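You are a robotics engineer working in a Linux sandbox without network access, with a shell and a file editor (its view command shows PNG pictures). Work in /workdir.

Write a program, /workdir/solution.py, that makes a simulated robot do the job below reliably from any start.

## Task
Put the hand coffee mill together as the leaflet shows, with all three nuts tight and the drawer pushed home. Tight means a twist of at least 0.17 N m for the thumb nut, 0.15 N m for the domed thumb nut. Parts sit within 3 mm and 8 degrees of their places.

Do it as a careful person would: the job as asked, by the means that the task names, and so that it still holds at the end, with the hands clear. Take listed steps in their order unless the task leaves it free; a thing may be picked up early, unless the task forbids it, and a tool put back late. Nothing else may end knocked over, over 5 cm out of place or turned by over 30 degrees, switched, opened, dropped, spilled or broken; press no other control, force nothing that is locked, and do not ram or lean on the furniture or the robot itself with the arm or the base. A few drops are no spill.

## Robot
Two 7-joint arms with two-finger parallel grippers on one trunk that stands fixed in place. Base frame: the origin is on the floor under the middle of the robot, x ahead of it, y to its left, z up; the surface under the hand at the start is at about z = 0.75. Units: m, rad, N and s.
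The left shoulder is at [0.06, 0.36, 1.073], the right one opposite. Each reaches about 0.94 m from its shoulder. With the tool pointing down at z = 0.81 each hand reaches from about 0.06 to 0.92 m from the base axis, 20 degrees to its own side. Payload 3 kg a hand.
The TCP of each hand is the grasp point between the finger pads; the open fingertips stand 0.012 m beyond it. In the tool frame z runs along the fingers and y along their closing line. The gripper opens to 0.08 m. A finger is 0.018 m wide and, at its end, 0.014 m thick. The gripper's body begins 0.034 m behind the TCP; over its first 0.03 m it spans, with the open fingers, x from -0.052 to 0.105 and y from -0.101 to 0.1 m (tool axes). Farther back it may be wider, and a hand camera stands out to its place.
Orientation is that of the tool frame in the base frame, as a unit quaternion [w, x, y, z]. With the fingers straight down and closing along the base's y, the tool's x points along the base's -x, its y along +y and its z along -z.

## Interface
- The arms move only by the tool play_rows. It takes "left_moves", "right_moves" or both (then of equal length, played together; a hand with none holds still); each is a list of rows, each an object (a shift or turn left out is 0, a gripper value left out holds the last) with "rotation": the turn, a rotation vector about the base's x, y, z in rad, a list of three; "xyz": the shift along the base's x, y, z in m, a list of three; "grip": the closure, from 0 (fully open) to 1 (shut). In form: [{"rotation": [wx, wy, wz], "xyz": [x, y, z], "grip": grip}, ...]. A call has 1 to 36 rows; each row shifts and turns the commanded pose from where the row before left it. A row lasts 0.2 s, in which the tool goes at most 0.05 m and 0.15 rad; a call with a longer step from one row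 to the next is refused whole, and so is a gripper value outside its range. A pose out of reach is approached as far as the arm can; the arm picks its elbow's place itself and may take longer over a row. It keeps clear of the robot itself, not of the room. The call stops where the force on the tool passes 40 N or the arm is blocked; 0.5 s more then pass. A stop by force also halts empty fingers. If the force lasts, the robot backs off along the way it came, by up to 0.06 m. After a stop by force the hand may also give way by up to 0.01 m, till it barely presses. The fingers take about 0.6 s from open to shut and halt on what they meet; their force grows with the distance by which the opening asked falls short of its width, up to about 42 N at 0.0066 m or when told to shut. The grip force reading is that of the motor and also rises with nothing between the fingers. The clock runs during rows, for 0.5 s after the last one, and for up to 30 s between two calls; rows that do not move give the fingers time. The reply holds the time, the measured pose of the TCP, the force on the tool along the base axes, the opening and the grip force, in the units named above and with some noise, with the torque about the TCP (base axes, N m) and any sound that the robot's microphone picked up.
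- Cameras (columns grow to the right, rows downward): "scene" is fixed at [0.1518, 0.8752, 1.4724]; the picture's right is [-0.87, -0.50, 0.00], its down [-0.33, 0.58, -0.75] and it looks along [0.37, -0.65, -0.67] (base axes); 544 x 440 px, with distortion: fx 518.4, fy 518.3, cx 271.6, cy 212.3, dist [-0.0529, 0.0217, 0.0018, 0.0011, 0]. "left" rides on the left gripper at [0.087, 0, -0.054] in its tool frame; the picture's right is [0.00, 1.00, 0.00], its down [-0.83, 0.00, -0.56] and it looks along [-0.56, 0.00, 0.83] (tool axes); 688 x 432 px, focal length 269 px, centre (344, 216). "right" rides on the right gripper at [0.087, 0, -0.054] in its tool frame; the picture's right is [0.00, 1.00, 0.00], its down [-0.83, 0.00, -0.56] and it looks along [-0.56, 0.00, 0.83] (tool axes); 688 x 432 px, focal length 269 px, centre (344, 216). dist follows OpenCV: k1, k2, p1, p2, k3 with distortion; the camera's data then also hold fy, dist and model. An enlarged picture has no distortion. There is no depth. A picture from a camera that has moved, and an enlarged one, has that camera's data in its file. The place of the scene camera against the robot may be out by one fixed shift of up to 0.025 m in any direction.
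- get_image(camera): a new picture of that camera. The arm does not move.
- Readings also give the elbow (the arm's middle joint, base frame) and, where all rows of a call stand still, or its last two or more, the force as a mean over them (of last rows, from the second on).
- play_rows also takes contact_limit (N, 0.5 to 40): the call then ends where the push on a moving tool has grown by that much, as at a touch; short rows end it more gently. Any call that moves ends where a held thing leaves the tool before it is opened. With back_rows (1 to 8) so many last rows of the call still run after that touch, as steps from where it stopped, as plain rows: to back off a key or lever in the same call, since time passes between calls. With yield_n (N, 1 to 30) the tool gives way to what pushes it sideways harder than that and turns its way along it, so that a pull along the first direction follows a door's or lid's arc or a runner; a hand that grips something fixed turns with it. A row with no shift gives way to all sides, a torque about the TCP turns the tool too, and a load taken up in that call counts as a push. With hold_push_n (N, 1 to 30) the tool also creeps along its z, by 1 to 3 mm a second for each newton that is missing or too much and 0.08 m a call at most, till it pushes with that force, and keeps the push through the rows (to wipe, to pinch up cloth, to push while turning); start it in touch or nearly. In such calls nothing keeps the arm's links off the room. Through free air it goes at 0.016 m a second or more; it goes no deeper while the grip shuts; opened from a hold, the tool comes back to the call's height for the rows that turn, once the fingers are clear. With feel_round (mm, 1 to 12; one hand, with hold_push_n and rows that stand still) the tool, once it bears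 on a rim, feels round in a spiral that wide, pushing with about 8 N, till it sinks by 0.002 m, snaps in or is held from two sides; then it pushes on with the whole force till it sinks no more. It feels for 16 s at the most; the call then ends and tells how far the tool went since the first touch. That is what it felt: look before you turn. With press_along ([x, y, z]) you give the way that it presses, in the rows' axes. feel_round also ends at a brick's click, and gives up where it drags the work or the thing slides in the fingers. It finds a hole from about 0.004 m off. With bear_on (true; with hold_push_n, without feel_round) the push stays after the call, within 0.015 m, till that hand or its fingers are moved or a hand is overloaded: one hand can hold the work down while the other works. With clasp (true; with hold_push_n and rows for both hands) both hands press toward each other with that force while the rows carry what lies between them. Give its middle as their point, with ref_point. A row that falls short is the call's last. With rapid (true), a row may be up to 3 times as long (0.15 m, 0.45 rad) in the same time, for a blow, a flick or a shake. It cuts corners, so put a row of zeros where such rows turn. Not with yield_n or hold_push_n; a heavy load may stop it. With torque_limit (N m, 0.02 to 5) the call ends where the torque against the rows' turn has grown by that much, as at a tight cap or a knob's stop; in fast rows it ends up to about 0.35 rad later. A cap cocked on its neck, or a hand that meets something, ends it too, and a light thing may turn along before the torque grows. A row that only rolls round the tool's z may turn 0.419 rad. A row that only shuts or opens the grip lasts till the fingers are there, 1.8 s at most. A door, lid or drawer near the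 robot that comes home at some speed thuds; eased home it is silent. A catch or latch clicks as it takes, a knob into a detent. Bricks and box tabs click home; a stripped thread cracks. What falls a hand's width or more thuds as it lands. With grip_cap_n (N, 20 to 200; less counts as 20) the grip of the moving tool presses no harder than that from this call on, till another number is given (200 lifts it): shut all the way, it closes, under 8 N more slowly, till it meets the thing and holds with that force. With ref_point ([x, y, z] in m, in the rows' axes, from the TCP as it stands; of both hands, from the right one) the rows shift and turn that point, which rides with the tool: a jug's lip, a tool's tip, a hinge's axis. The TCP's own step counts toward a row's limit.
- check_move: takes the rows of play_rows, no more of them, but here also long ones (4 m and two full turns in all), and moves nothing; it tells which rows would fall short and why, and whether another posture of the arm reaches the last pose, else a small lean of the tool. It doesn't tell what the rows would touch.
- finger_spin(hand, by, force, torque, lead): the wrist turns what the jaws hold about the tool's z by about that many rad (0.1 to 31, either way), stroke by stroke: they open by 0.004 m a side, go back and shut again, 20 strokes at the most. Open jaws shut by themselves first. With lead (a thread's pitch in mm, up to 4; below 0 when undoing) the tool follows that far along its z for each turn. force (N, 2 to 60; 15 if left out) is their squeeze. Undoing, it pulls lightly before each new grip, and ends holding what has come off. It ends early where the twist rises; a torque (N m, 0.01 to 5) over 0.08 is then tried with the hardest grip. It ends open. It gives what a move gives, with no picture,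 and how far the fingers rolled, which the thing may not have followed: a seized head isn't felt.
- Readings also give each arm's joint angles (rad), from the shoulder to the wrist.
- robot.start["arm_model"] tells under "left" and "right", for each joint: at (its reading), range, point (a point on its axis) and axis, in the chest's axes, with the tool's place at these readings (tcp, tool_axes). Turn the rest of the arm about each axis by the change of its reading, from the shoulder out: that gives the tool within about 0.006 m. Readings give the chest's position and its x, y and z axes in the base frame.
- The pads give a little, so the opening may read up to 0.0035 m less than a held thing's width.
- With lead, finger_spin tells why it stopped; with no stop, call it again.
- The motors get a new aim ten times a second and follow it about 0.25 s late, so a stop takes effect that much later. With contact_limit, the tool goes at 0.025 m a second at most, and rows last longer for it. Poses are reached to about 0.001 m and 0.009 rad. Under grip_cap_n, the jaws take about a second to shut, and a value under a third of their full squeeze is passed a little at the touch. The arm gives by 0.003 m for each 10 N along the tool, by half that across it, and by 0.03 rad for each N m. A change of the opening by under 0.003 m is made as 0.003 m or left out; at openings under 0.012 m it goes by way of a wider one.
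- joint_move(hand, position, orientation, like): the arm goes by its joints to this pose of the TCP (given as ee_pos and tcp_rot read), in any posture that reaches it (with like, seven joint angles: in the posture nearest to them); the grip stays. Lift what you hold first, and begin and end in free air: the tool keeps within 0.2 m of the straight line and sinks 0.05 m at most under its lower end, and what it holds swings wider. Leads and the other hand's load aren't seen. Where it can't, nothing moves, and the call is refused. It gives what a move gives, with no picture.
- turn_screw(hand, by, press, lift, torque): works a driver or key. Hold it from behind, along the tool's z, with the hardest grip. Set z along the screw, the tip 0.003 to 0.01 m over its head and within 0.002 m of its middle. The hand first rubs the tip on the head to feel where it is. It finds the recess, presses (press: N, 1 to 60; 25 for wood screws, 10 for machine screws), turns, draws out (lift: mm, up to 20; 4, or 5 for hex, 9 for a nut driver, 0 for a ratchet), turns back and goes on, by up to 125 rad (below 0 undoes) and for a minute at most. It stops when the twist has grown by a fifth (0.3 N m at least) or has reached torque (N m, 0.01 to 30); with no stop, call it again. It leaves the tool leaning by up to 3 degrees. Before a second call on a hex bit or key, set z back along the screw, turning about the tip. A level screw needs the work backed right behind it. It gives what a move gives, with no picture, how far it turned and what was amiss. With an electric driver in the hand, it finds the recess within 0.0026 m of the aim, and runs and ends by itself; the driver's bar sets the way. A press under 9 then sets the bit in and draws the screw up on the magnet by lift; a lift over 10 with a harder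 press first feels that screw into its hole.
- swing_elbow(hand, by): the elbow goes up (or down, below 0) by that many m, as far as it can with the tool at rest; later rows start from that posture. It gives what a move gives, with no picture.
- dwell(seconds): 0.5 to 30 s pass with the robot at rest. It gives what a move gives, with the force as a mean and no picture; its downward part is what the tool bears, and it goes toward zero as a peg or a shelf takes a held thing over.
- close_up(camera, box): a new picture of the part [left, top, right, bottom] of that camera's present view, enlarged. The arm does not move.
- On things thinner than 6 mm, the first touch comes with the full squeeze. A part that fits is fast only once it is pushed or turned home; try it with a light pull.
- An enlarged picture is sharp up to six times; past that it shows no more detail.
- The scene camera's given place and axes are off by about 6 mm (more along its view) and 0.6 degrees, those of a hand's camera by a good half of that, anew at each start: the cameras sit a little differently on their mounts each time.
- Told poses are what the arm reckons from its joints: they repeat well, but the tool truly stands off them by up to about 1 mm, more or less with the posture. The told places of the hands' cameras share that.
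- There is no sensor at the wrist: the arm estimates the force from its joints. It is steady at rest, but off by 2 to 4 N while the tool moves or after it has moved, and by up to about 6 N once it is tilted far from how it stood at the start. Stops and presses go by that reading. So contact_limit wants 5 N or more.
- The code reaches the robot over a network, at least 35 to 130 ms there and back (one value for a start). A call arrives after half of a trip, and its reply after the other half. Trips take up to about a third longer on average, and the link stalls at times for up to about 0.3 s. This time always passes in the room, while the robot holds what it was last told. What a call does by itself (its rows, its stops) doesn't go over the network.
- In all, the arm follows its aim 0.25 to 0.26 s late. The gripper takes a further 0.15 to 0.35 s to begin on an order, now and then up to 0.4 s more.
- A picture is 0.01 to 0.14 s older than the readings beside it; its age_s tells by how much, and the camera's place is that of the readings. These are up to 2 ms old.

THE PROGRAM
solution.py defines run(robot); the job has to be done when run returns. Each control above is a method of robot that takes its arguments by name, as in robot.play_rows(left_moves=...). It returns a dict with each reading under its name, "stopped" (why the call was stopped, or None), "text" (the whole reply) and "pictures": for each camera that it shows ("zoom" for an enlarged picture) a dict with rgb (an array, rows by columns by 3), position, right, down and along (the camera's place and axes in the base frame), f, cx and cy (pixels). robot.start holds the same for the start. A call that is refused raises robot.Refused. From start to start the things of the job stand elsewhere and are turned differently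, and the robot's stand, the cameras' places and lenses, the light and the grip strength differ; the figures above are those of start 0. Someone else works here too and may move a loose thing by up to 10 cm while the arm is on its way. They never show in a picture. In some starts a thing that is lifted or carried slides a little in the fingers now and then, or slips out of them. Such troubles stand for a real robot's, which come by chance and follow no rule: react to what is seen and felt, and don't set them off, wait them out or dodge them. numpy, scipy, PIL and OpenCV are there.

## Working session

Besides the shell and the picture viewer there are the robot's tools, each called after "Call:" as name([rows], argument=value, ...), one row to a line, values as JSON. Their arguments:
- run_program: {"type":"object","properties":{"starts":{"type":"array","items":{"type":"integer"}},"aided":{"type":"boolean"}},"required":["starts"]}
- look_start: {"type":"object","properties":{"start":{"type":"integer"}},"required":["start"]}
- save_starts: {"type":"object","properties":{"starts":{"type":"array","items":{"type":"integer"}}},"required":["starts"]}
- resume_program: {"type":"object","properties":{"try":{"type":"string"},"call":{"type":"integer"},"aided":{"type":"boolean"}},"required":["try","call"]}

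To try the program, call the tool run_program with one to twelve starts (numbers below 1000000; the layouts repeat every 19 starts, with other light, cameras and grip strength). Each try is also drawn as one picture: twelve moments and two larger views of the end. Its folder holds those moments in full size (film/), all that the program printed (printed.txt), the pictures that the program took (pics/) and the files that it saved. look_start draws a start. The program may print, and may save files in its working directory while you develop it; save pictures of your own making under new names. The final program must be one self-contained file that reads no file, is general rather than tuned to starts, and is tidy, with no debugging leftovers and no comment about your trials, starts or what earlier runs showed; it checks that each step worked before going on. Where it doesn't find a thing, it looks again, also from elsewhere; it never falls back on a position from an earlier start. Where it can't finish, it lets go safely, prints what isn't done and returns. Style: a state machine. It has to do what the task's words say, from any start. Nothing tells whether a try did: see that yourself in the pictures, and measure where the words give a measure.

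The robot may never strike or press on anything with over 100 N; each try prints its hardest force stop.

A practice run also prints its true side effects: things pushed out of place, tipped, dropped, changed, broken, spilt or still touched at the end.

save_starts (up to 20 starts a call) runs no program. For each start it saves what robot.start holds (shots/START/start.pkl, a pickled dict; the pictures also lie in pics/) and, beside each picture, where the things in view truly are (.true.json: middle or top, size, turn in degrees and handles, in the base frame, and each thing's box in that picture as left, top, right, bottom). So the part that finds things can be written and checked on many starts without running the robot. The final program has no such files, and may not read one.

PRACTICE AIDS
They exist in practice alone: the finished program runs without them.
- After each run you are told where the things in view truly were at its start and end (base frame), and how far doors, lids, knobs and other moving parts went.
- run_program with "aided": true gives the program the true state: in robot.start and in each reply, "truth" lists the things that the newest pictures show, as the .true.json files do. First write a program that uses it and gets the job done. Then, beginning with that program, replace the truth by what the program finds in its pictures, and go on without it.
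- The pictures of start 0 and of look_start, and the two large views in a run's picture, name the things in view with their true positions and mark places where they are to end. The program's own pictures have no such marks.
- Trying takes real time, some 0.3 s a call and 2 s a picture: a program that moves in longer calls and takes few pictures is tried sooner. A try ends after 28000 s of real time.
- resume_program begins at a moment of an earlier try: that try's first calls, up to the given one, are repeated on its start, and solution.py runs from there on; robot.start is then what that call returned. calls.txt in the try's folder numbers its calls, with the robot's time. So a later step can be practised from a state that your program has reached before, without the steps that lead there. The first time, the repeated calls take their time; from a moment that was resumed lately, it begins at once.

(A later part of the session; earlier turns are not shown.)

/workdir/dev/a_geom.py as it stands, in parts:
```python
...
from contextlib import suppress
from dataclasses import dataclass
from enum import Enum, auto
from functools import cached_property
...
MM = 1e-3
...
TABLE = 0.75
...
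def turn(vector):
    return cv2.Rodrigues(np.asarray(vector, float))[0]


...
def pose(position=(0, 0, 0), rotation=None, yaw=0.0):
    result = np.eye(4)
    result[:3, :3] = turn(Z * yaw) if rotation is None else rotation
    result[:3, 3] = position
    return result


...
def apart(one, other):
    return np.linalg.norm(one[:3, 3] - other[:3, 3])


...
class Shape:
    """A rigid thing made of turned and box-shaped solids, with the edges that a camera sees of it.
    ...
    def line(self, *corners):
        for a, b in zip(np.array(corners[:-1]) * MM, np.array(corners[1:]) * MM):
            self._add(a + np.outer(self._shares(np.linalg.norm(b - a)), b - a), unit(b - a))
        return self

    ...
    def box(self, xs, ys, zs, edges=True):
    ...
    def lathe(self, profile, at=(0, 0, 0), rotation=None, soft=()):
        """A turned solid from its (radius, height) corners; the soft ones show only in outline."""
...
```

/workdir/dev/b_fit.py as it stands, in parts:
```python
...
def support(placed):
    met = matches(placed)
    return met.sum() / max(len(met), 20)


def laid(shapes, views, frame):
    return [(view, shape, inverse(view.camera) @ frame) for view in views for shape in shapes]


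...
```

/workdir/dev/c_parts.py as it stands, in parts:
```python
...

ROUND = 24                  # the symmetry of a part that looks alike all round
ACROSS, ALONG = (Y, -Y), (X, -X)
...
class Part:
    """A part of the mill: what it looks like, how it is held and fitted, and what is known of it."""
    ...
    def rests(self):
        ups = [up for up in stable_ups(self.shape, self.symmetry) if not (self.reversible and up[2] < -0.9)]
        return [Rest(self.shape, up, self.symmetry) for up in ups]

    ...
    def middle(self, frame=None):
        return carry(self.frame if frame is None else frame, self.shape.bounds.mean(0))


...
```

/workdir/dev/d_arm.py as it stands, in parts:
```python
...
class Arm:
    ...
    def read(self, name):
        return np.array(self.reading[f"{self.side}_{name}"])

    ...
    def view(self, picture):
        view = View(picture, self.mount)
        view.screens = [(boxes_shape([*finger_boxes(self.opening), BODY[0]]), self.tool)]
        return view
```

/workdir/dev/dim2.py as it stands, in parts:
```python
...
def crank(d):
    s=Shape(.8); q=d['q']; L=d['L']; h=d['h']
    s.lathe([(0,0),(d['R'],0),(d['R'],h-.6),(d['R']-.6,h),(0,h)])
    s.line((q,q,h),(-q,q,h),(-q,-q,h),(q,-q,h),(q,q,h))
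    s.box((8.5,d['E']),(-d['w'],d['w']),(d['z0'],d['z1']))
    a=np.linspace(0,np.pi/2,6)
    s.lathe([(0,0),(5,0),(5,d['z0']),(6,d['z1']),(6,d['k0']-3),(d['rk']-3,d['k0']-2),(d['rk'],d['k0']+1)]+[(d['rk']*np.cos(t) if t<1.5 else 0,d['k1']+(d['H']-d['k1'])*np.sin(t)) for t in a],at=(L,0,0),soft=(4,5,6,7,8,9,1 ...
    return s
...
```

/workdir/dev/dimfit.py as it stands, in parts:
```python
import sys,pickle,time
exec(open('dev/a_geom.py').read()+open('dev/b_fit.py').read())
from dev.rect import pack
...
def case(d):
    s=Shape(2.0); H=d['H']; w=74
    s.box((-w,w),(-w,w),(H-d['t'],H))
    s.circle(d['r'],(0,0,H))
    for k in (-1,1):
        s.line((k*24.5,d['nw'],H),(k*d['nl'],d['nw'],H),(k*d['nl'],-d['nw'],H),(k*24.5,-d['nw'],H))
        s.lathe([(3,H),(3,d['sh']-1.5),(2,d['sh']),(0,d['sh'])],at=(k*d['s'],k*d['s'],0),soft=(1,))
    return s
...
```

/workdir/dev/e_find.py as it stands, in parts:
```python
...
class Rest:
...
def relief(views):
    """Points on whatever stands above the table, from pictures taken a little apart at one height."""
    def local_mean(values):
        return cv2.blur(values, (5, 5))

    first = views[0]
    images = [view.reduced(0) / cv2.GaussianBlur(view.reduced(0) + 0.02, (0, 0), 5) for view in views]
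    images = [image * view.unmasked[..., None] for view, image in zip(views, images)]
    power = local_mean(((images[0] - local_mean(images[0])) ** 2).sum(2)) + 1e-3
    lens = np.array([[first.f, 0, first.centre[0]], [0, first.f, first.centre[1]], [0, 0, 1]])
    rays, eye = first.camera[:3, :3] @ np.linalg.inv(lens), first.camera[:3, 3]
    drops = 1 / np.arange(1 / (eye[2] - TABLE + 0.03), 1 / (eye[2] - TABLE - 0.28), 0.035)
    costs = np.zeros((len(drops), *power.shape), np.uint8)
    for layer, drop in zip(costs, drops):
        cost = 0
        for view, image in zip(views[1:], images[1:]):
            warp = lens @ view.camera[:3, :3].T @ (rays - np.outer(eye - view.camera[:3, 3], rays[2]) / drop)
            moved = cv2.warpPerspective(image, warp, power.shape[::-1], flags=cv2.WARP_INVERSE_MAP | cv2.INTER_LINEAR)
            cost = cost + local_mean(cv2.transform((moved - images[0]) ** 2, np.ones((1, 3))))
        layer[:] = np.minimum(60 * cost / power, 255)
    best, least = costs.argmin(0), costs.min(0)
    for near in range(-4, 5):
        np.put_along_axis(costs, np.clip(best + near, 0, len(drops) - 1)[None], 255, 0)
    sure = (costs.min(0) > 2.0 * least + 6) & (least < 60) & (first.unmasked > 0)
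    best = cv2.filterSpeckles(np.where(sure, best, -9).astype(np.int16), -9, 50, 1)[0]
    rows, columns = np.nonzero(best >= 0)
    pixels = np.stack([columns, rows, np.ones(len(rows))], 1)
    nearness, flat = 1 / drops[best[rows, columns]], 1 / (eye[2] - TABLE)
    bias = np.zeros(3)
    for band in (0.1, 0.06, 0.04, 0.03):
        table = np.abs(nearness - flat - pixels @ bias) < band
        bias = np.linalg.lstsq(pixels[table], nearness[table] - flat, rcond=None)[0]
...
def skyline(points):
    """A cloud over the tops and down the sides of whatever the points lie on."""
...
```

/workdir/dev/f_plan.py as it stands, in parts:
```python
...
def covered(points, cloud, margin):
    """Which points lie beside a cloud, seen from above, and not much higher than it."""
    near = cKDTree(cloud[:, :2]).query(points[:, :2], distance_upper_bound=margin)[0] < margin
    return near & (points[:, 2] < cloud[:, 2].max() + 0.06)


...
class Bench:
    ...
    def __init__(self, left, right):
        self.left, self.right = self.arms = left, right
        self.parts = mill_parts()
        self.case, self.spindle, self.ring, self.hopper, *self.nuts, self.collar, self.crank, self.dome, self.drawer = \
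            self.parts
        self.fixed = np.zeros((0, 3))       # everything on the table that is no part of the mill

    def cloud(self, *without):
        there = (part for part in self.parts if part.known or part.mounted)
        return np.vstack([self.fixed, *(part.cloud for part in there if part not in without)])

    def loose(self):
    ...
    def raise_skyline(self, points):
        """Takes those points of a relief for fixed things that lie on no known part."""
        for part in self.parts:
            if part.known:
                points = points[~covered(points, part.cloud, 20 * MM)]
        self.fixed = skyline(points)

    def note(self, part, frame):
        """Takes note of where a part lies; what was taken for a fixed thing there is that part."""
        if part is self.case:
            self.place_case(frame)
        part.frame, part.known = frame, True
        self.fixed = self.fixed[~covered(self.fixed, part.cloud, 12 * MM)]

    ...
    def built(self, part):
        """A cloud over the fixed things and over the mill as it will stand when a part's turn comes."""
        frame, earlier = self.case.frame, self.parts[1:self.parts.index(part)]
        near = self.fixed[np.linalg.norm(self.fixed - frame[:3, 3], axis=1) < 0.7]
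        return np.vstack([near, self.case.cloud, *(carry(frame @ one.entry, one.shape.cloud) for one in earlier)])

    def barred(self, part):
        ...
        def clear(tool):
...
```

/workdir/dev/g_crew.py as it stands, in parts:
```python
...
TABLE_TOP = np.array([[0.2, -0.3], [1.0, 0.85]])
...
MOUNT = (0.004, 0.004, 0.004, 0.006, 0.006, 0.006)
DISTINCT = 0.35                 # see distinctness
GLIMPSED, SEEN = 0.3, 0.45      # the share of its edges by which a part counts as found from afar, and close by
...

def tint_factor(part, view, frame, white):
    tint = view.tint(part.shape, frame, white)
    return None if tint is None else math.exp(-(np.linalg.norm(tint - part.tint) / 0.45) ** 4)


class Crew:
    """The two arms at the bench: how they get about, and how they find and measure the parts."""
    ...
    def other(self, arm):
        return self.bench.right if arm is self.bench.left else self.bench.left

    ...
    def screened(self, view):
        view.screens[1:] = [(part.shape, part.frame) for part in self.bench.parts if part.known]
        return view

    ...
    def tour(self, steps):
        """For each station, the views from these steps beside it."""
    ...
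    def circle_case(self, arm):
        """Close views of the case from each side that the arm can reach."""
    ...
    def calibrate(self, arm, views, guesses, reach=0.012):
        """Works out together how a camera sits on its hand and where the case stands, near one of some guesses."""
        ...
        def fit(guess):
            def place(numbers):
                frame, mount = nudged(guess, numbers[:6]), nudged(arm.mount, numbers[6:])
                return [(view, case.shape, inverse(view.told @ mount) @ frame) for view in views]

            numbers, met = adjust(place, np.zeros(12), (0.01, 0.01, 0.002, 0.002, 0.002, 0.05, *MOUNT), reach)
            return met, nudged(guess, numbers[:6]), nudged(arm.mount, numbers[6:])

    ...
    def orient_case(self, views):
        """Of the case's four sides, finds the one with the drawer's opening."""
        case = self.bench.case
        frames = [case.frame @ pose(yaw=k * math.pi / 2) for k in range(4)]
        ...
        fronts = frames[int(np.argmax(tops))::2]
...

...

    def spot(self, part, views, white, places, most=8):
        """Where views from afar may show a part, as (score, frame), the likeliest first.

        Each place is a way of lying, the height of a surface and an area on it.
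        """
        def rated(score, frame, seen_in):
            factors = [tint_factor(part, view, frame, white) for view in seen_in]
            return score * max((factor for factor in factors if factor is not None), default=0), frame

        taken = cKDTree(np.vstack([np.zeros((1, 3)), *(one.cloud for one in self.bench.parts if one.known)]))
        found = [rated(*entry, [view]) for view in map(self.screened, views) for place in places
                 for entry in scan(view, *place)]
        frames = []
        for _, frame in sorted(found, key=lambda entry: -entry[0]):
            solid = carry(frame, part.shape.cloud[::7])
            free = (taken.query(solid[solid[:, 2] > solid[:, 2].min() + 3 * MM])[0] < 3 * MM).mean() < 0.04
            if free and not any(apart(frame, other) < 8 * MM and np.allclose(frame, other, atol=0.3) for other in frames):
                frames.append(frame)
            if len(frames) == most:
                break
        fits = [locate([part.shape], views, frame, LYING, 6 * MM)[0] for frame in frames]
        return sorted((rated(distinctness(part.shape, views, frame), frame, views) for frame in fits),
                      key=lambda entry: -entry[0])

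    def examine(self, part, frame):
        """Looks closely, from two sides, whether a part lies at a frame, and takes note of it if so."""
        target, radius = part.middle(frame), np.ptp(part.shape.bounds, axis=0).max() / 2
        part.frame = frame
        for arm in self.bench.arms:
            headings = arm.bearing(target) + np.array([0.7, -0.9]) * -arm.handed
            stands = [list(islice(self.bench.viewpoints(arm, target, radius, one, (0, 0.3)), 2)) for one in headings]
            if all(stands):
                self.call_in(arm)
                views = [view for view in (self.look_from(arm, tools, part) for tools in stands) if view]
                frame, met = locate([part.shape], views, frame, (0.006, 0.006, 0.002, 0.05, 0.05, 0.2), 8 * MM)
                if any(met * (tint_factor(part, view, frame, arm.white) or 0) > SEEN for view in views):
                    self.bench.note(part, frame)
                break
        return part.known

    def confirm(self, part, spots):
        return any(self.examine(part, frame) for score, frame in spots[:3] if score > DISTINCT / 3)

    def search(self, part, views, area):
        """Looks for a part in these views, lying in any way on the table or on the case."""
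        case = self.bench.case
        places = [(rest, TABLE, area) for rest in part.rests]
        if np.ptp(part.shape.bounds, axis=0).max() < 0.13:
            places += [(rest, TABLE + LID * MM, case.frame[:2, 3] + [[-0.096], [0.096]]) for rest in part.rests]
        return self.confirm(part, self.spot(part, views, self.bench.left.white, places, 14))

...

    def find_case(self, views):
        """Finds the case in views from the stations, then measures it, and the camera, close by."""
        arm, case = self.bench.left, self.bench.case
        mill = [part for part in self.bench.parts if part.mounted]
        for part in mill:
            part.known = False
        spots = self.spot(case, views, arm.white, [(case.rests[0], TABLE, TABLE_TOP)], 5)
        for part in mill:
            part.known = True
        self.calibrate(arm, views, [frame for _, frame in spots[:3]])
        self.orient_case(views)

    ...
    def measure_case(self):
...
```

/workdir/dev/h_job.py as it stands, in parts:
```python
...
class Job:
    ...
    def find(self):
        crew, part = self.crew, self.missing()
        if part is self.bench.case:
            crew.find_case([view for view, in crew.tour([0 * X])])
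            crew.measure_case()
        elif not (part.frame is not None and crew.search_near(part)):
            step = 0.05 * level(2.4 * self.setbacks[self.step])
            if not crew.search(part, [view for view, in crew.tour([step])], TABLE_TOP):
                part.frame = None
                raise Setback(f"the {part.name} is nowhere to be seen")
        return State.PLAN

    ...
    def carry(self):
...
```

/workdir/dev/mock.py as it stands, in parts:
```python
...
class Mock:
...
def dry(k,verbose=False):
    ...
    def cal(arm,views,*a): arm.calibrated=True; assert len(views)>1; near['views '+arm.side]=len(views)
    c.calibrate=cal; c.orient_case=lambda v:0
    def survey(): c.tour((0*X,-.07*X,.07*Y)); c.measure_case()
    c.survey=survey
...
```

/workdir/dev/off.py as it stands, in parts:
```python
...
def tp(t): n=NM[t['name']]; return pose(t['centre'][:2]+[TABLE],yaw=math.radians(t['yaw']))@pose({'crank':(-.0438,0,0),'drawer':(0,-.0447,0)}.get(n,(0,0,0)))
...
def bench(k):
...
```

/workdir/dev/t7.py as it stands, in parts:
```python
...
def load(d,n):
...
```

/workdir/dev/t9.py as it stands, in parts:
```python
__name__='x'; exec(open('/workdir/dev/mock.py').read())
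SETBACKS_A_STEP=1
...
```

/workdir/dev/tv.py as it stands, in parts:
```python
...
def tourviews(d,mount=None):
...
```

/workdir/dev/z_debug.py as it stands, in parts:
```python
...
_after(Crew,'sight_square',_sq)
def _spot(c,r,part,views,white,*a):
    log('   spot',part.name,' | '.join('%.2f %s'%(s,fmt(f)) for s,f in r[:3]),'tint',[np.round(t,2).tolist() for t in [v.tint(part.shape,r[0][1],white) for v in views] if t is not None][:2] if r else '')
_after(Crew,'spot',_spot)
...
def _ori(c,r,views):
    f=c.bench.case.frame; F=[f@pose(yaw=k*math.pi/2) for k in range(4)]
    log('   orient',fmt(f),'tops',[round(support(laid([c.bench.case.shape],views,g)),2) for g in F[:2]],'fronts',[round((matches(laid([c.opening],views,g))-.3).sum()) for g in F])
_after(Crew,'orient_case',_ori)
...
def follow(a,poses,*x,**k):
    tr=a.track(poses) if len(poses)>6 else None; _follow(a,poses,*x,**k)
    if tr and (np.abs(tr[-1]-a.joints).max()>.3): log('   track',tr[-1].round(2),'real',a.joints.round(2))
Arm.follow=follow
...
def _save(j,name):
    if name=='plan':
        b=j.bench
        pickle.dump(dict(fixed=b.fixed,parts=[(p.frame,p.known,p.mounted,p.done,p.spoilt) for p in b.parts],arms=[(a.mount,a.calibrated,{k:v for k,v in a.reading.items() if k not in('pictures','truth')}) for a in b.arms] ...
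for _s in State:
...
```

View /workdir/m1.png

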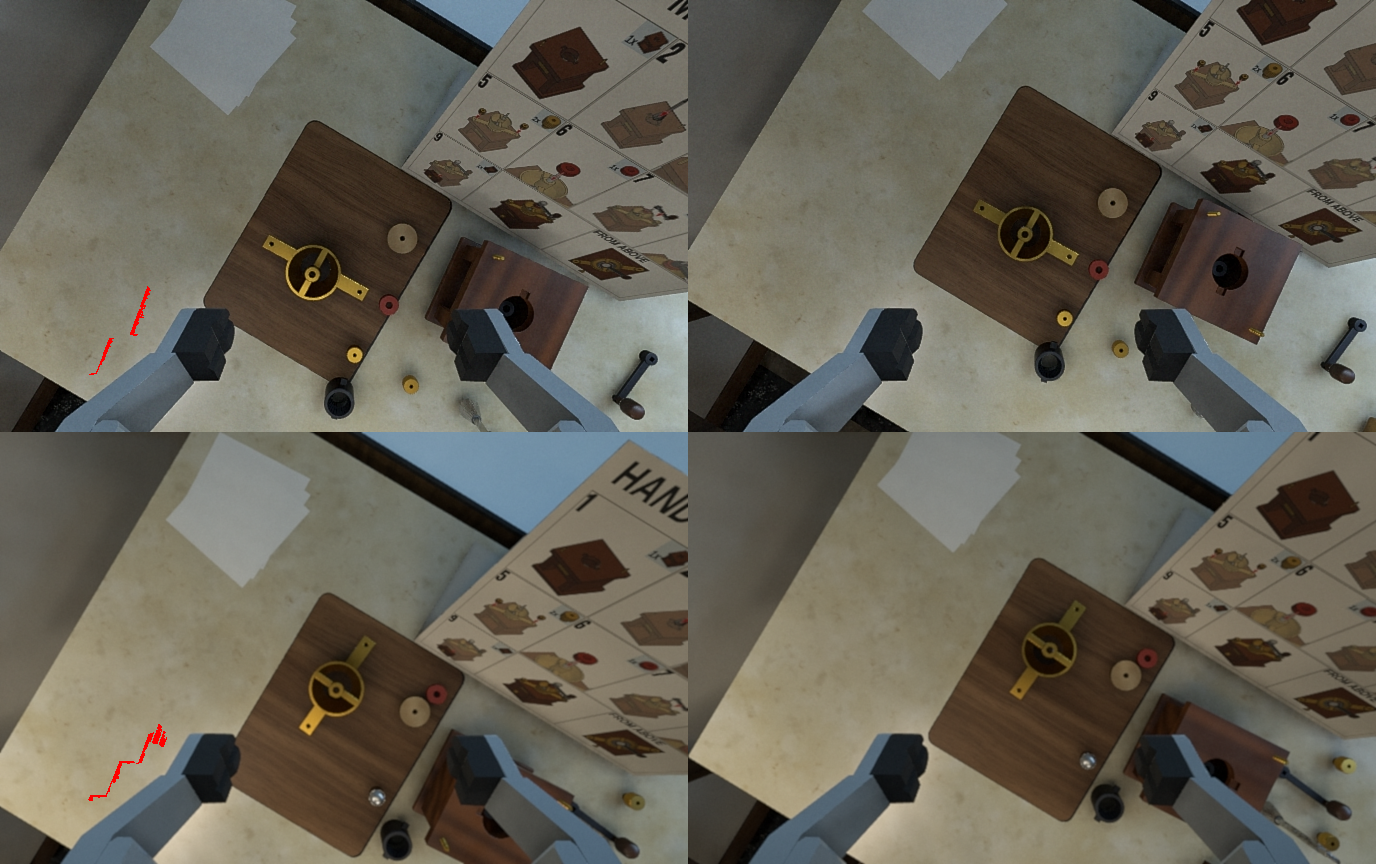

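```bash
cd /workdir; python3 - <<'E'
p='dev/e_find.py'; s=open(p).read()
old=s[s.index("    costs = np.zeros((len(drops)"):s.index("    best, least = costs.argmin")]
new='''
    def warped(view, image, drop):
        warp = lens @ view.camera[:3, :3].T @ (rays - np.outer(eye - view.camera[:3, 3], rays[2]) / drop)
        return cv2.warpPerspective(image, warp, power.shape[::-1], flags=cv2.WARP_INVERSE_MAP | cv2.INTER_LINEAR)

    costs = np.zeros((len(drops), *power.shape), np.uint8)
    for layer, drop in zip(costs, drops):
        misfit = sum((warped(view, image, drop) - images[0]) ** 2 for view, image in zip(views[1:], images[1:]))
        layer[:] = np.minimum(60 * local_mean(cv2.transform(misfit, np.ones((1, 3)))) / power, 255)
    open_below = cv2.erode(np.min([warped(view, view.unmasked, eye[2] - TABLE) for view in views], 0), np.ones((5, 5)))
'''
s=s.replace(old,new).replace("& (first.unmasked > 0)","& (open_below > 0)")
open(p,'w').write(s)

p='dev/c_parts.py'; s=open(p).read()
s=s.replace('''ROUND = 24 ''','''def bottle_shape():
    """A square syrup bottle, which is no part of the mill."""
    return Shape(2.0).box((-24, 24), (-24, 24), (1, 101)).lathe([(14, 101), (14, 132), (10, 132)])


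ROUND = 24 ''')
open(p,'w').write(s)

p='dev/f_plan.py'; s=open(p).read()
s=s.replace('''        self.fixed = np.zeros((0, 3))       # everything on the table that is no part of the mill

    def cloud(self, *without):
        there = (part for part in self.parts if part.known or part.mounted)
        return np.vstack([self.fixed, *(part.cloud for part in there if part not in without)])
''','''        self.bottles = []
        self.fixed = np.zeros((0, 3))       # everything on the table that is no part of the mill

    def bulk(self, part, frame):
        """A cloud over a part. Under the mounted crank it reaches down, as no hand can get past it to go there."""
        cloud = carry(frame, part.shape.cloud)
        drops = (0.04, 0.08) if part is self.crank and frame[2, 3] > TABLE + 0.14 else ()
        return np.vstack([cloud, *(cloud[::3] - Z * drop for drop in drops)])

    def cloud(self, *without):
        there = (part for part in self.parts if (part.known or part.mounted) and part not in without)
        return np.vstack([self.fixed, *(self.bulk(part, part.frame) for part in there)])

    def seen(self):
        return [part for part in self.parts + self.bottles if part.known]
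''')
s=s.replace('''        for part in self.parts:
            if part.known:
                points = points[~covered(points, part.cloud, 20 * MM)]
        self.fixed = skyline(points)
''','''        for part in self.seen():
            points = points[~covered(points, part.cloud, 20 * MM)]
        self.fixed = np.vstack([skyline(points), *(bottle.cloud for bottle in self.bottles)])
''')
s=s.replace('''        return np.vstack([near, self.case.cloud, *(carry(frame @ one.entry, one.shape.cloud) for one in earlier)])
''','''        places = [(one, frame @ one.entry) for one in earlier]
        if part is self.dome:
            places += [(self.crank, frame @ self.crank.entry @ pose(yaw=k * math.pi / 4)) for k in range(1, 8)]
        return np.vstack([near, self.case.cloud, *(self.bulk(*place) for place in places)])
''')
open(p,'w').write(s)

p='dev/g_crew.py'; s=open(p).read()
s=s.replace("for part in self.bench.parts if part.known]\n        return view","for part in self.bench.seen()]\n        return view")
s=s.replace("*(one.cloud for one in self.bench.parts if one.known)","*(one.cloud for one in self.bench.seen())")
s=s.replace('''def tint_factor(part, view, frame, white):
    tint = view.tint(part.shape, frame, white)
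    return None if tint is None else math.exp(-(np.linalg.norm(tint - part.tint) / 0.45) ** 4)
''','''def tint_factor(part, views, frame, white):
    """How well the colour at a frame suits a part, from 0 to 1, in the view where it does so best."""
    if part.tint is None:
        return 1
    tints = [tint for tint in (view.tint(part.shape, frame, white) for view in views) if tint is not None]
    return max((math.exp(-(np.linalg.norm(tint - part.tint) / 0.45) ** 4) for tint in tints), default=0)
''')
s=s.replace('''        def rated(score, frame, seen_in):
            factors = [tint_factor(part, view, frame, white) for view in seen_in]
            return score * max((factor for factor in factors if factor is not None), default=0), frame
''','''        def rated(score, frame, seen_in):
            return score * tint_factor(part, seen_in, frame, white), frame
''')
s=s.replace("if any(met * (tint_factor(part, view, frame, arm.white) or 0) > SEEN for view in views):","if met * tint_factor(part, views, frame, arm.white) > SEEN:")
open(p,'w').write(s)
E
cat > dev/t13.py <<'E'
exec(open('/workdir/dev/tv.py').read())
class R:
    def __init__(s,d): s.start=pickle.load(open(d+'/start.pk','rb'))
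for d in sys.argv[1:]:
    G,T,m=tourviews(d); c=Crew(R(d)); b=c.bench; F=[g[0] for g in G]; t0=time.time()
    b.note(b.case,tp([t for t in T if t['name']=='mill case'][0]))
    bt=Part('bottle',bottle_shape(),4,None,[]); r=c.spot(bt,F,b.left.white,[(bt.rests[0],TABLE,TABLE_TOP)],14)
    print(d,'%.1fs'%(time.time()-t0),' '.join('%.2f%s'%(s,next(('*%s%.0f'%(t['name'][0],1e3*np.linalg.norm(f[:2,3]-t['centre'][:2])) for t in T if 'syrup' in t['name'] and np.linalg.norm(f[:2,3]-t['centre'][:2])<.02),'(%.2f,%.2f)'%tuple(f[:2,3]))) for s,f in r[:10]))
E
OMP_NUM_THREADS=1 python3 dev/t13.py runs/019_start{39,40,41,42}
```

```text
runs/019_start39 2.1s 0.25*c5 0.25*m4 0.22*c3 0.16*v2 0.10(0.53,0.56) 0.09(0.68,-0.28) 0.07(0.62,-0.21) 0.06(0.48,0.61) 0.05(0.63,-0.09) 0.05*v19
runs/019_start40 2.2s 0.32*m6 0.30*v4 0.23*c5 0.10(0.67,-0.22) 0.08*v10 0.07(0.77,-0.26) 0.07(0.82,-0.28) 0.05(0.79,-0.05) 0.04(0.44,0.41) 0.03(0.49,0.38)
runs/019_start41 2.3s 0.33*m2 0.28*m8 0.25*c7 0.19*v3 0.17*c3 0.11(0.68,-0.15) 0.11*v7 0.08(0.68,-0.14) 0.08*v6 0.06(0.97,0.41)
runs/019_start42 2.0s 0.39*m4 0.29*c3 0.29*c2 0.25*m10 0.23*v3 0.14*v12 0.07(0.84,0.42) 0.05(0.68,-0.15) 0.04(0.52,0.23) 0.04(0.99,0.02)
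```

```bash
cd /workdir; cat > dev/t14.py <<'E'
exec(open('/workdir/dev/tv.py').read())
D=[]
for d in sys.argv[1:]:
    G,T,m=tourviews(d); D.append(([g[0] for g in G[1:5]],[pose(t['centre'][:2]+[TABLE],yaw=math.radians(t['yaw'])) for t in T if 'syrup' in t['name']]))
def mk(p):
    w,z0,z1,r,z2,c,ri=p; s=Shape(2.0).box((-w,w),(-w,w),(z0,z1),edges=False)
    for k in range(4):
        R=turn(Z*k*math.pi/2)
        for z in (z0,z1): s.line(R@(w,-w+5,z),R@(w,w-5,z))
        s.line(R@(w-c,w-c,z0+4),R@(w-c,w-c,z1-4))
    s.boxes=[np.array([(-w+c,-w+c,z0),(w-c,w-c,z1)])*MM]
    return s.lathe([(r,z2-8),(r,z2),(ri,z2)],soft=())
def sc(p):
    s=mk(p); return np.mean([support(laid([s],V,f)) for V,F in D for f in F])
p=[24,1,101,14,132,1,10]
for it in range(2):
    for i,st in enumerate((.7,2,2,.7,2,.7,1)):
        c=[(sc(p[:i]+[p[i]+k*st]+p[i+1:]),k) for k in (-2,-1,0,1,2)]; p[i]+=max(c)[1]*st; print(i,np.round([x[0] for x in c],3),np.round(p,1),flush=True)
E
OMP_NUM_THREADS=1 python3 dev/t14.py runs/019_start{39,40,42} | tail -8
```

```text
6 [0.396 0.398 0.4   0.398 0.397] [ 24.    5.  105.   14.  134.    0.3  10. ]
0 [0.362 0.394 0.4   0.372 0.312] [ 24.    5.  105.   14.  134.    0.3  10. ]
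1 [0.381 0.384 0.4   0.392 0.379] [ 24.    5.  105.   14.  134.    0.3  10. ]
2 [0.392 0.39  0.4   0.394 0.392] [ 24.    5.  105.   14.  134.    0.3  10. ]
3 [0.397 0.398 0.4   0.396 0.391] [ 24.    5.  105.   14.  134.    0.3  10. ]
4 [0.397 0.396 0.4   0.398 0.388] [ 24.    5.  105.   14.  134.    0.3  10. ]
5 [0.323 0.369 0.4   0.399 0.382] [ 24.    5.  105.   14.  134.    0.3  10. ]
6 [0.396 0.398 0.4   0.398 0.397] [ 24.    5.  105.   14.  134.    0.3  10. ]
```

```bash
cd /workdir; python3 - <<'E'
p='dev/c_parts.py'; s=open(p).read()
s=s.replace("box((-24, 24), (-24, 24), (1, 101)).lathe([(14, 101), (14, 132), (10, 132)])","box((-24, 24), (-24, 24), (5, 105)).lathe([(14, 105), (14, 133), (10, 133)])")
open(p,'w').write(s)
p='dev/f_plan.py'; s=open(p).read()
s=s.replace("*(bottle.cloud for bottle in self.bottles)])","*(carry(one.frame, one.shape.cloud * 1.15) for one in self.bottles)])")
s=s.replace("        self.fixed = np.vstack([skyline(points), *(carry(one.frame, one.shape.cloud * 1.15) for one in self.bottles)])","        bottles = (carry(bottle.frame, bottle.shape.cloud * (1.2, 1.2, 1.03)) for bottle in self.bottles)\n        self.fixed = np.vstack([skyline(points), *bottles])")
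open(p,'w').write(s)
p='dev/a_geom.py'; s=open(p).read()
s=s.replace("import dataclass\n","import dataclass, replace\n")
open(p,'w').write(s)
p='dev/g_crew.py'; s=open(p).read()
s=s.replace("DISTINCT = 0.35 ","DISTINCT = 0.24 ")
s=s.replace("(0.01, 0.01, 0.002, 0.002, 0.002, 0.05, *MOUNT)","(0.01, 0.01, 0.0005, 0.001, 0.001, 0.05, *MOUNT)")
i=s.index("    def find_case(")
s=s[:i]+'''    def find_case(self, far):
        """Finds the case in views from the stations, then measures it, and the camera, with close ones."""
        arm, case = self.bench.left, self.bench.case
        mill = [part for part in self.bench.parts if part.mounted]
        for part in mill:
            part.known = False
        spots = self.spot(case, far, [(case.rests[0], TABLE, TABLE_TOP)], 5)
        for part in mill:
            part.known = True
        self.calibrate(arm, far, [frame for _, frame in spots[:4]])
        self.orient_case(far)
        views = far + self.circle_case(arm)
        self.calibrate(arm, views, [case.frame], 6 * MM)
        self.orient_case(views)

    def find_bottles(self, views):
        """Their smooth sides show poorly in a relief, so they are looked for by their shape."""
        bottle, found = Part("bottle", bottle_shape(), 4, None, []), self.bench.bottles
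        found.clear()
        for score, frame in self.spot(bottle, views, [(bottle.rests[0], TABLE, TABLE_TOP)], 14):
            if score > DISTINCT / 2 and all(apart(frame, other.frame) > 0.045 for other in found):
                found.append(replace(bottle, shape=bottle_shape(), frame=frame, known=True))

    def survey(self):
        """Finds the parts, the largest first, and the relief of everything else on the table."""
        bench, groups = self.bench, self.tour((0 * X, -0.07 * X, 0.07 * Y))
        firsts = [group[0] for group in groups]
        self.find_case(firsts)
        self.find_bottles(firsts)
        for view in (view for group in groups for view in group):
            view.camera = view.told @ bench.left.mount
        points = np.vstack([relief(group) for group in groups])
        bench.raise_skyline(points)
        for part in (bench.drawer, bench.hopper, bench.crank, bench.ring, bench.spindle, bench.collar, *bench.nuts,
                     bench.dome):
            spots = self.spot(part, firsts, [(part.rests[0], TABLE, TABLE_TOP)])
            if spots and spots[0][0] > DISTINCT:
                bench.note(part, spots[0][1])
            elif not self.confirm(part, spots):
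                part.frame = None
        bench.raise_skyline(points)
'''
s=s.replace("def spot(self, part, views, white, places, most=8):","def spot(self, part, views, places, most=8):")
s=s.replace("tint_factor(part, seen_in, frame, white)","tint_factor(part, seen_in, frame, self.bench.left.white)")
s=s.replace("self.spot(part, views, self.bench.left.white, places, 14)","self.spot(part, views, places, 14)")
s=s.replace('''        taken = cKDTree(np.vstack([np.zeros((1, 3)), *(one.cloud for one in self.bench.seen())]))
''','''        def free(frame):
            solid = carry(frame, part.shape.cloud[::7])
            taller = self.bench.fixed[self.bench.fixed[:, 2] > solid[:, 2].max() + 0.06]
            return ((taken.query(solid[solid[:, 2] > solid[:, 2].min() + 3 * MM])[0] < 3 * MM).mean() < 0.04
                    and (np.linalg.norm((taller - part.middle(frame))[:, :2], axis=1) > 8 * MM).all())

        taken = cKDTree(np.vstack([np.zeros((1, 3)), *(one.cloud for one in self.bench.seen())]))
''')
s=s.replace('''            solid = carry(frame, part.shape.cloud[::7])
            free = (taken.query(solid[solid[:, 2] > solid[:, 2].min() + 3 * MM])[0] < 3 * MM).mean() < 0.04
            if free and not any(apart(frame, other) < 8 * MM and np.allclose(frame, other, atol=0.3) for other in frames):
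''','''            if free(frame) and not any(apart(frame, one) < 8 * MM and np.allclose(frame, one, atol=0.3) for one in frames):
''')
s=s.replace("if score > DISTINCT / 3)","if score > DISTINCT / 2)")
open(p,'w').write(s)
p='dev/h_job.py'; s=open(p).read()
s=s.replace("            crew.measure_case()\n","")
open(p,'w').write(s)
p='dev/z_debug.py'; s=open(p).read()
s=s.replace("def _spot(c,r,part,views,white,*a):\n","def _spot(c,r,part,views,*a):\n    white=c.bench.left.white\n")
s=s.replace("for s,f in r[:3]),'tint'","for s,f in r[:(5 if part.tint is None else 3)]),'tint'")
s=s.replace("round(support(laid([c.bench.case.shape],views,g)),2)","round(float(support(laid([c.bench.case.shape],views,g))),2)")
s=s.replace(".max()>.3): log",".max()>.15): log")
s=s.replace("pickle.dump(dict(fixed=b.fixed,","pickle.dump(dict(fixed=b.fixed.astype(np.float32),")
open(p,'w').write(s)
p='dev/mock.py'; s=open(p).read()
s=s.replace("c.measure_case()","cal(b.left,c.circle_case(b.left))")
open(p,'w').write(s)
E
dev/build.sh z_debug.py; rm -rf runs/018_start4*; du -sh runs; df -h /workdir | tail -1; OMP_NUM_THREADS=1 timeout 200 python3 -u dev/t9.py 0 | cut -c1-200
```

```text
774M	runs
/dev/vda        252G  2.2G   79G   3% /
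  brake avoid 0.23 [ 4.61 -1.2   1.05] [ 4.61 -1.2   1.05] [592.0 269.0 750.0] yaw 13.0 tilt 0.00
The mill is put together.
== 0: 819 s, 185 calls, 127 pics, 3 jm, 7 se, cpu 36 {'views left': 4, 'views right': 4}
```

Call:
run_program(starts=[39,40,41,42,43,44], aided=true)

```text
start 39: the program ran to its end; ended at 6376 s after 2646 calls; force stops 0; side effects: none; picture: runs/020_start39/film.png
truly, at the start (base frame, m): mill case middle [0.762, 0.296, 0.802], turned -173.0 degrees; burr spindle middle [0.595, 0.226, 0.808], turned 99.0 degrees; ring burr middle [0.505, 0.415, 0.765], turned 16.0 degrees; hopper middle [0.659, 0.554, 0.777], turned 93.0 degrees; thrust collar middle [0.67, 0.421, 0.754], turned 147.0 degrees; crank middle [0.773, 0.014, 0.769], turned 175.0 degrees; grounds drawer middle [0.533, 0.049, 0.771], turned 93.0 degrees; thumb nut middle [0.58, 0.327, 0.759], turned 117.0 degrees; thumb nut middle [0.576, 0.43, 0.759], turned 60.0 degrees; domed thumb nut middle [0.565, 0.161, 0.76], turned -77.0 degrees; vanilla syrup middle [0.678, -0.115, 0.816], turned -84.0 degrees; mint syrup middle [0.608, -0.19, 0.816], turned -87.0 degrees; cherry syrup middle [0.768, -0.195, 0.816], turned -98.0 degrees
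truly, at the end (base frame, m): mill case middle [0.738, 0.214, 0.802], turned -155.0 degrees; burr spindle middle [0.738, 0.214, 0.862], turned 50.0 degrees; ring burr middle [0.738, 0.214, 0.832], turned -154.0 degrees; hopper middle [0.738, 0.214, 0.864], turned 70.0 degrees; thrust collar middle [0.67, 0.421, 0.754], turned 147.0 degrees; crank middle [0.773, 0.014, 0.769], turned 175.0 degrees; grounds drawer middle [0.533, 0.049, 0.771], turned 93.0 degrees; thumb nut middle [0.71, 0.137, 0.85], turned 116.0 degrees; thumb nut middle [0.576, 0.43, 0.759], turned 60.0 degrees; domed thumb nut middle [0.565, 0.161, 0.76], turned -77.0 degrees
first thumb nut: the first thumb nut does not go home
first thumb nut: the first thumb nut does not go home
first thumb nut: the first thumb nut does not go home
first thumb nut: the first thumb nut does not go home
first thumb nut: the first thumb nut does not go home
first thumb nut: the first thumb nut does not go home
first thumb nut: the first thumb nut does not go home
first thumb nut: the first thumb nut does not go home
first thumb nut: the first thumb nut does not go home
first thumb nut: the first thumb nut does not go home
Not done: first thumb nut, second thumb nut, collar, crank, domed nut, drawer.

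start 40: the program ran to its end; ended at 11644 s after 4584 calls; force stops 0; side effects: none; picture: runs/020_start40/film.png
truly, at the start (base frame, m): mill case middle [0.657, 0.207, 0.802], turned -170.0 degrees; burr spindle middle [0.522, 0.324, 0.808], turned -53.0 degrees; ring burr middle [0.606, 0.408, 0.765], turned 15.0 degrees; hopper middle [0.667, 0.592, 0.777], turned 137.0 degrees; thrust collar middle [0.683, 0.371, 0.754], turned 58.0 degrees; crank middle [0.429, 0.275, 0.769], turned -64.0 degrees; grounds drawer middle [0.849, -0.067, 0.771], turned -55.0 degrees; thumb nut middle [0.673, 0.05, 0.759], turned 152.0 degrees; thumb nut middle [0.471, 0.05, 0.759], turned 157.0 degrees; domed thumb nut middle [0.604, -0.068, 0.76], turned 22.0 degrees; vanilla syrup middle [0.628, -0.165, 0.816], turned -84.0 degrees; mint syrup middle [0.558, -0.24, 0.816], turned -87.0 degrees; cherry syrup middle [0.718, -0.245, 0.816], turned -98.0 degrees; syrup stand middle [0.613, -0.43, 0.767], turned -90.0 degrees
truly, at the end (base frame, m): mill case middle [0.609, 0.216, 0.802], turned 173.0 degrees; burr spindle middle [0.609, 0.216, 0.862], turned -158.0 degrees; ring burr middle [0.609, 0.215, 0.832], turned 174.0 degrees; hopper middle [0.61, 0.216, 0.864], turned 38.0 degrees; thrust collar middle [0.38, 0.639, 0.754], turned 58.0 degrees; crank middle [0.429, 0.275, 0.769], turned -64.0 degrees; grounds drawer middle [0.849, -0.067, 0.771], turned -55.0 degrees; thumb nut middle [0.673, 0.267, 0.85], turned 29.0 degrees; thumb nut middle [0.544, 0.166, 0.85], turned 43.0 degrees; domed thumb nut middle [0.604, -0.068, 0.76], turned 22.0 degrees
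ring burr: no hand can get at it
ring burr: the ring burr will not go in
ring burr: the ring burr will not go in
ring burr: the ring burr will not go in
ring burr: the ring burr will not go in
ring burr: the ring burr will not go in
ring burr: the part slipped out of the fingers
first thumb nut: the first thumb nut does not go home
first thumb nut: the first thumb nut does not go home
first thumb nut: the first thumb nut does not go home
first thumb nut: the first thumb nut does not go home
first thumb nut: the first thumb nut does not go home
second thumb nut: the second thumb nut does not go home
second thumb nut: the second thumb nut does not go home
second thumb nut: the second thumb nut does not go home
second thumb nut: the second thumb nut does not go home
second thumb nut: the second thumb nut does not go home
second thumb nut: the second thumb nut does not go home
second thumb nut: the second thumb nut does not go home
second thumb nut: the second thumb nut does not go home
second thumb nut: the second thumb nut does not go home
second thumb nut: the second thumb nut does not go home
Not done: second thumb nut, collar, crank, domed nut, drawer.

start 41: the program ran to its end; ended at 5999 s after 2435 calls; force stops 0; side effects: none; picture: runs/020_start41/film.png
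truly, at the start (base frame, m): mill case middle [0.664, 0.262, 0.802], turned -85.0 degrees; burr spindle middle [0.655, 0.105, 0.808], turned -68.0 degrees; ring burr middle [0.533, 0.33, 0.765], turned -1.0 degrees; hopper middle [0.692, 0.539, 0.777], turned 176.0 degrees; thrust collar middle [0.766, 0.393, 0.754], turned 95.0 degrees; crank middle [0.72, 0.065, 0.769], turned -95.0 degrees; grounds drawer middle [0.492, 0.065, 0.771], turned -1.0 degrees; thumb nut middle [0.666, -0.007, 0.759], turned 155.0 degrees; thumb nut middle [0.785, 0.035, 0.759], turned 41.0 degrees; domed thumb nut middle [0.573, 0.389, 0.76], turned 84.0 degrees; mint syrup middle [0.558, -0.24, 0.816], turned -87.0 degrees; vanilla syrup middle [0.628, -0.165, 0.816], turned -84.0 degrees; cherry syrup middle [0.718, -0.245, 0.816], turned -98.0 degrees
truly, at the end (base frame, m): mill case middle [0.453, 0.456, 0.802], turned -155.0 degrees; burr spindle middle [0.452, 0.456, 0.862], turned -135.0 degrees; ring burr middle [0.453, 0.457, 0.832], turned 26.0 degrees; hopper middle [0.453, 0.456, 0.864], turned -110.0 degrees; thrust collar middle [0.766, 0.393, 0.754], turned 95.0 degrees; crank middle [0.72, 0.065, 0.769], turned -95.0 degrees; grounds drawer middle [0.492, 0.065, 0.771], turned -1.0 degrees; thumb nut middle [0.666, -0.007, 0.759], turned 155.0 degrees; thumb nut middle [0.424, 0.379, 0.85], turned 11.0 degrees; domed thumb nut middle [0.573, 0.389, 0.76], turned 84.0 degrees
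first thumb nut: the first thumb nut does not go home
first thumb nut: the first thumb nut does not go home
first thumb nut: the first thumb nut does not go home
first thumb nut: the first thumb nut does not go home
first thumb nut: the first thumb nut does not go home
first thumb nut: the first thumb nut does not go home
first thumb nut: the first thumb nut does not go home
first thumb nut: the first thumb nut does not go home
first thumb nut: the first thumb nut does not go home
first thumb nut: there is no room to turn it
Not done: first thumb nut, second thumb nut, collar, crank, domed nut, drawer.

start 42: the program ran to its end; ended at 7067 s after 2740 calls; force stops 0; side effects: none; picture: runs/020_start42/film.png
truly, at the start (base frame, m): mill case middle [0.695, 0.292, 0.802], turned 57.0 degrees; burr spindle middle [0.626, 0.599, 0.808], turned 93.0 degrees; ring burr middle [0.5, 0.31, 0.765], turned -161.0 degrees; hopper middle [0.429, 0.484, 0.777], turned 103.0 degrees; thrust collar middle [0.529, 0.22, 0.754], turned -83.0 degrees; crank middle [0.621, 0.076, 0.769], turned 99.0 degrees; grounds drawer middle [0.472, 0.026, 0.771], turned 129.0 degrees; thumb nut middle [0.775, 0.089, 0.759], turned -76.0 degrees; thumb nut middle [0.725, 0.097, 0.759], turned 93.0 degrees; domed thumb nut middle [0.464, 0.207, 0.76], turned -128.0 degrees; vanilla syrup middle [0.628, -0.165, 0.816], turned -84.0 degrees; mint syrup middle [0.558, -0.24, 0.816], turned -87.0 degrees; cherry syrup middle [0.718, -0.245, 0.816], turned -98.0 degrees
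truly, at the end (base frame, m): mill case middle [0.631, 0.313, 0.802], turned 6.0 degrees; burr spindle middle [0.631, 0.313, 0.862], turned 98.0 degrees; ring burr middle [0.632, 0.313, 0.832], turned -174.0 degrees; hopper middle [0.631, 0.313, 0.864], turned 51.0 degrees; thrust collar middle [0.529, 0.22, 0.754], turned -83.0 degrees; crank middle [0.621, 0.076, 0.769], turned 99.0 degrees; grounds drawer middle [0.472, 0.026, 0.771], turned 129.0 degrees; thumb nut middle [0.775, 0.089, 0.759], turned -76.0 degrees; thumb nut middle [0.683, 0.376, 0.85], turned 51.0 degrees; domed thumb nut middle [0.464, 0.207, 0.76], turned -128.0 degrees
case: the part slipped out of the fingers
ring burr: the ring burr does not sit in the fingers as it should
ring burr: the part slipped out of the fingers
first thumb nut: the first thumb nut does not go home
first thumb nut: the first thumb nut does not go home
first thumb nut: the first thumb nut does not go home
first thumb nut: the first thumb nut does not go home
first thumb nut: the first thumb nut does not go home
first thumb nut: the first thumb nut does not go home
first thumb nut: the first thumb nut does not go home
first thumb nut: the first thumb nut does not go home
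first thumb nut: the first thumb nut does not go home
first thumb nut: the first thumb nut does not go home
Not done: first thumb nut, second thumb nut, collar, crank, domed nut, drawer.

start 43: the program ran to its end; ended at 9687 s after 3891 calls; force stops 0; side effects: none; picture: runs/020_start43/film.png
truly, at the start (base frame, m): mill case middle [0.617, 0.328, 0.802], turned 152.0 degrees; burr spindle middle [0.708, 0.544, 0.808], turned -82.0 degrees; ring burr middle [0.615, 0.507, 0.765], turned -117.0 degrees; hopper middle [0.535, 0.667, 0.777], turned -180.0 degrees; thrust collar middle [0.528, 0.469, 0.754], turned 42.0 degrees; crank middle [0.655, -0.032, 0.769], turned 22.0 degrees; grounds drawer middle [0.574, 0.121, 0.771], turned 131.0 degrees; thumb nut middle [0.709, 0.171, 0.759], turned -158.0 degrees; thumb nut middle [0.709, 0.039, 0.759], turned -53.0 degrees; domed thumb nut middle [0.452, 0.155, 0.76], turned -129.0 degrees; vanilla syrup middle [0.578, -0.115, 0.816], turned -84.0 degrees; mint syrup middle [0.508, -0.19, 0.816], turned -87.0 degrees; cherry syrup middle [0.668, -0.195, 0.816], turned -98.0 degrees
truly, at the end (base frame, m): mill case middle [0.563, 0.315, 0.802], turned 175.0 degrees; burr spindle middle [0.563, 0.315, 0.862], turned -179.0 degrees; ring burr middle [0.564, 0.315, 0.832], turned 176.0 degrees; hopper middle [0.563, 0.315, 0.864], turned -140.0 degrees; thrust collar middle [0.528, 0.469, 0.754], turned 42.0 degrees; crank middle [0.655, -0.032, 0.769], turned 22.0 degrees; grounds drawer middle [0.574, 0.121, 0.771], turned 131.0 degrees; thumb nut middle [0.626, 0.368, 0.85], turned -12.0 degrees; thumb nut middle [0.5, 0.263, 0.85], turned -163.0 degrees; domed thumb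 nut middle [0.452, 0.155, 0.76], turned -129.0 degrees; syrup stand middle [0.563, -0.38, 0.767], turned -90.0 degrees
first thumb nut: the first thumb nut does not go home
first thumb nut: the first thumb nut does not go home
first thumb nut: the first thumb nut does not go home
first thumb nut: the first thumb nut does not go home
second thumb nut: the second thumb nut does not go home
second thumb nut: the second thumb nut does not go home
second thumb nut: the second thumb nut does not go home
second thumb nut: the second thumb nut does not go home
second thumb nut: the second thumb nut does not go home
second thumb nut: the second thumb nut does not go home
second thumb nut: the second thumb nut does not go home
second thumb nut: the second thumb nut does not go home
second thumb nut: the second thumb nut does not go home
second thumb nut: the second thumb nut does not go home
Not done: second thumb nut, collar, crank, domed nut, drawer.

start 44: the program ran to its end; ended at 10464 s after 4060 calls; force stops 0; side effects: none; picture: runs/020_start44/film.png
truly, at the start (base frame, m): mill case middle [0.637, 0.263, 0.802], turned 174.0 degrees; burr spindle middle [0.763, 0.351, 0.808], turned 81.0 degrees; ring burr middle [0.601, 0.442, 0.765], turned 147.0 degrees; hopper middle [0.658, 0.597, 0.777], turned 120.0 degrees; thrust collar middle [0.51, 0.36, 0.754], turned 87.0 degrees; crank middle [0.706, 0.038, 0.769], turned 77.0 degrees; grounds drawer middle [0.356, 0.166, 0.771], turned -57.0 degrees; thumb nut middle [0.427, 0.376, 0.759], turned 166.0 degrees; thumb nut middle [0.593, 0.109, 0.759], turned 106.0 degrees; domed thumb nut middle [0.483, 0.093, 0.76], turned -20.0 degrees; vanilla syrup middle [0.628, -0.165,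 0.816], turned -84.0 degrees; mint syrup middle [0.558, -0.24, 0.816], turned -87.0 degrees; cherry syrup middle [0.718, -0.245, 0.816], turned -98.0 degrees
truly, at the end (base frame, m): mill case middle [0.677, 0.281, 0.802], turned 168.0 degrees; burr spindle middle [0.677, 0.281, 0.862], turned -68.0 degrees; ring burr middle [0.678, 0.28, 0.832], turned 169.0 degrees; hopper middle [0.677, 0.281, 0.864], turned 33.0 degrees; thrust collar middle [0.51, 0.36, 0.754], turned 87.0 degrees; crank middle [0.706, 0.038, 0.769], turned 77.0 degrees; grounds drawer middle [0.356, 0.166, 0.771], turned -57.0 degrees; thumb nut middle [0.746, 0.325, 0.85], turned 89.0 degrees; thumb nut middle [0.608, 0.236, 0.85], turned -102.0 degrees; domed thumb nut middle [0.483, 0.093, 0.76], turned -20.0 degrees
hopper: the part slipped out of the fingers
first thumb nut: the first thumb nut will not go in
first thumb nut: the first thumb nut does not go home
first thumb nut: the first thumb nut does not go home
first thumb nut: the first thumb nut does not go home
first thumb nut: the first thumb nut does not go home
second thumb nut: the second thumb nut does not go home
second thumb nut: the second thumb nut does not go home
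second thumb nut: the second thumb nut does not go home
second thumb nut: the second thumb nut does not go home
second thumb nut: the second thumb nut does not go home
second thumb nut: the second thumb nut does not go home
second thumb nut: the second thumb nut does not go home
second thumb nut: the second thumb nut does not go home
second thumb nut: the second thumb nut does not go home
second thumb nut: the second thumb nut does not go home
Not done: second thumb nut, collar, crank, domed nut, drawer.
```

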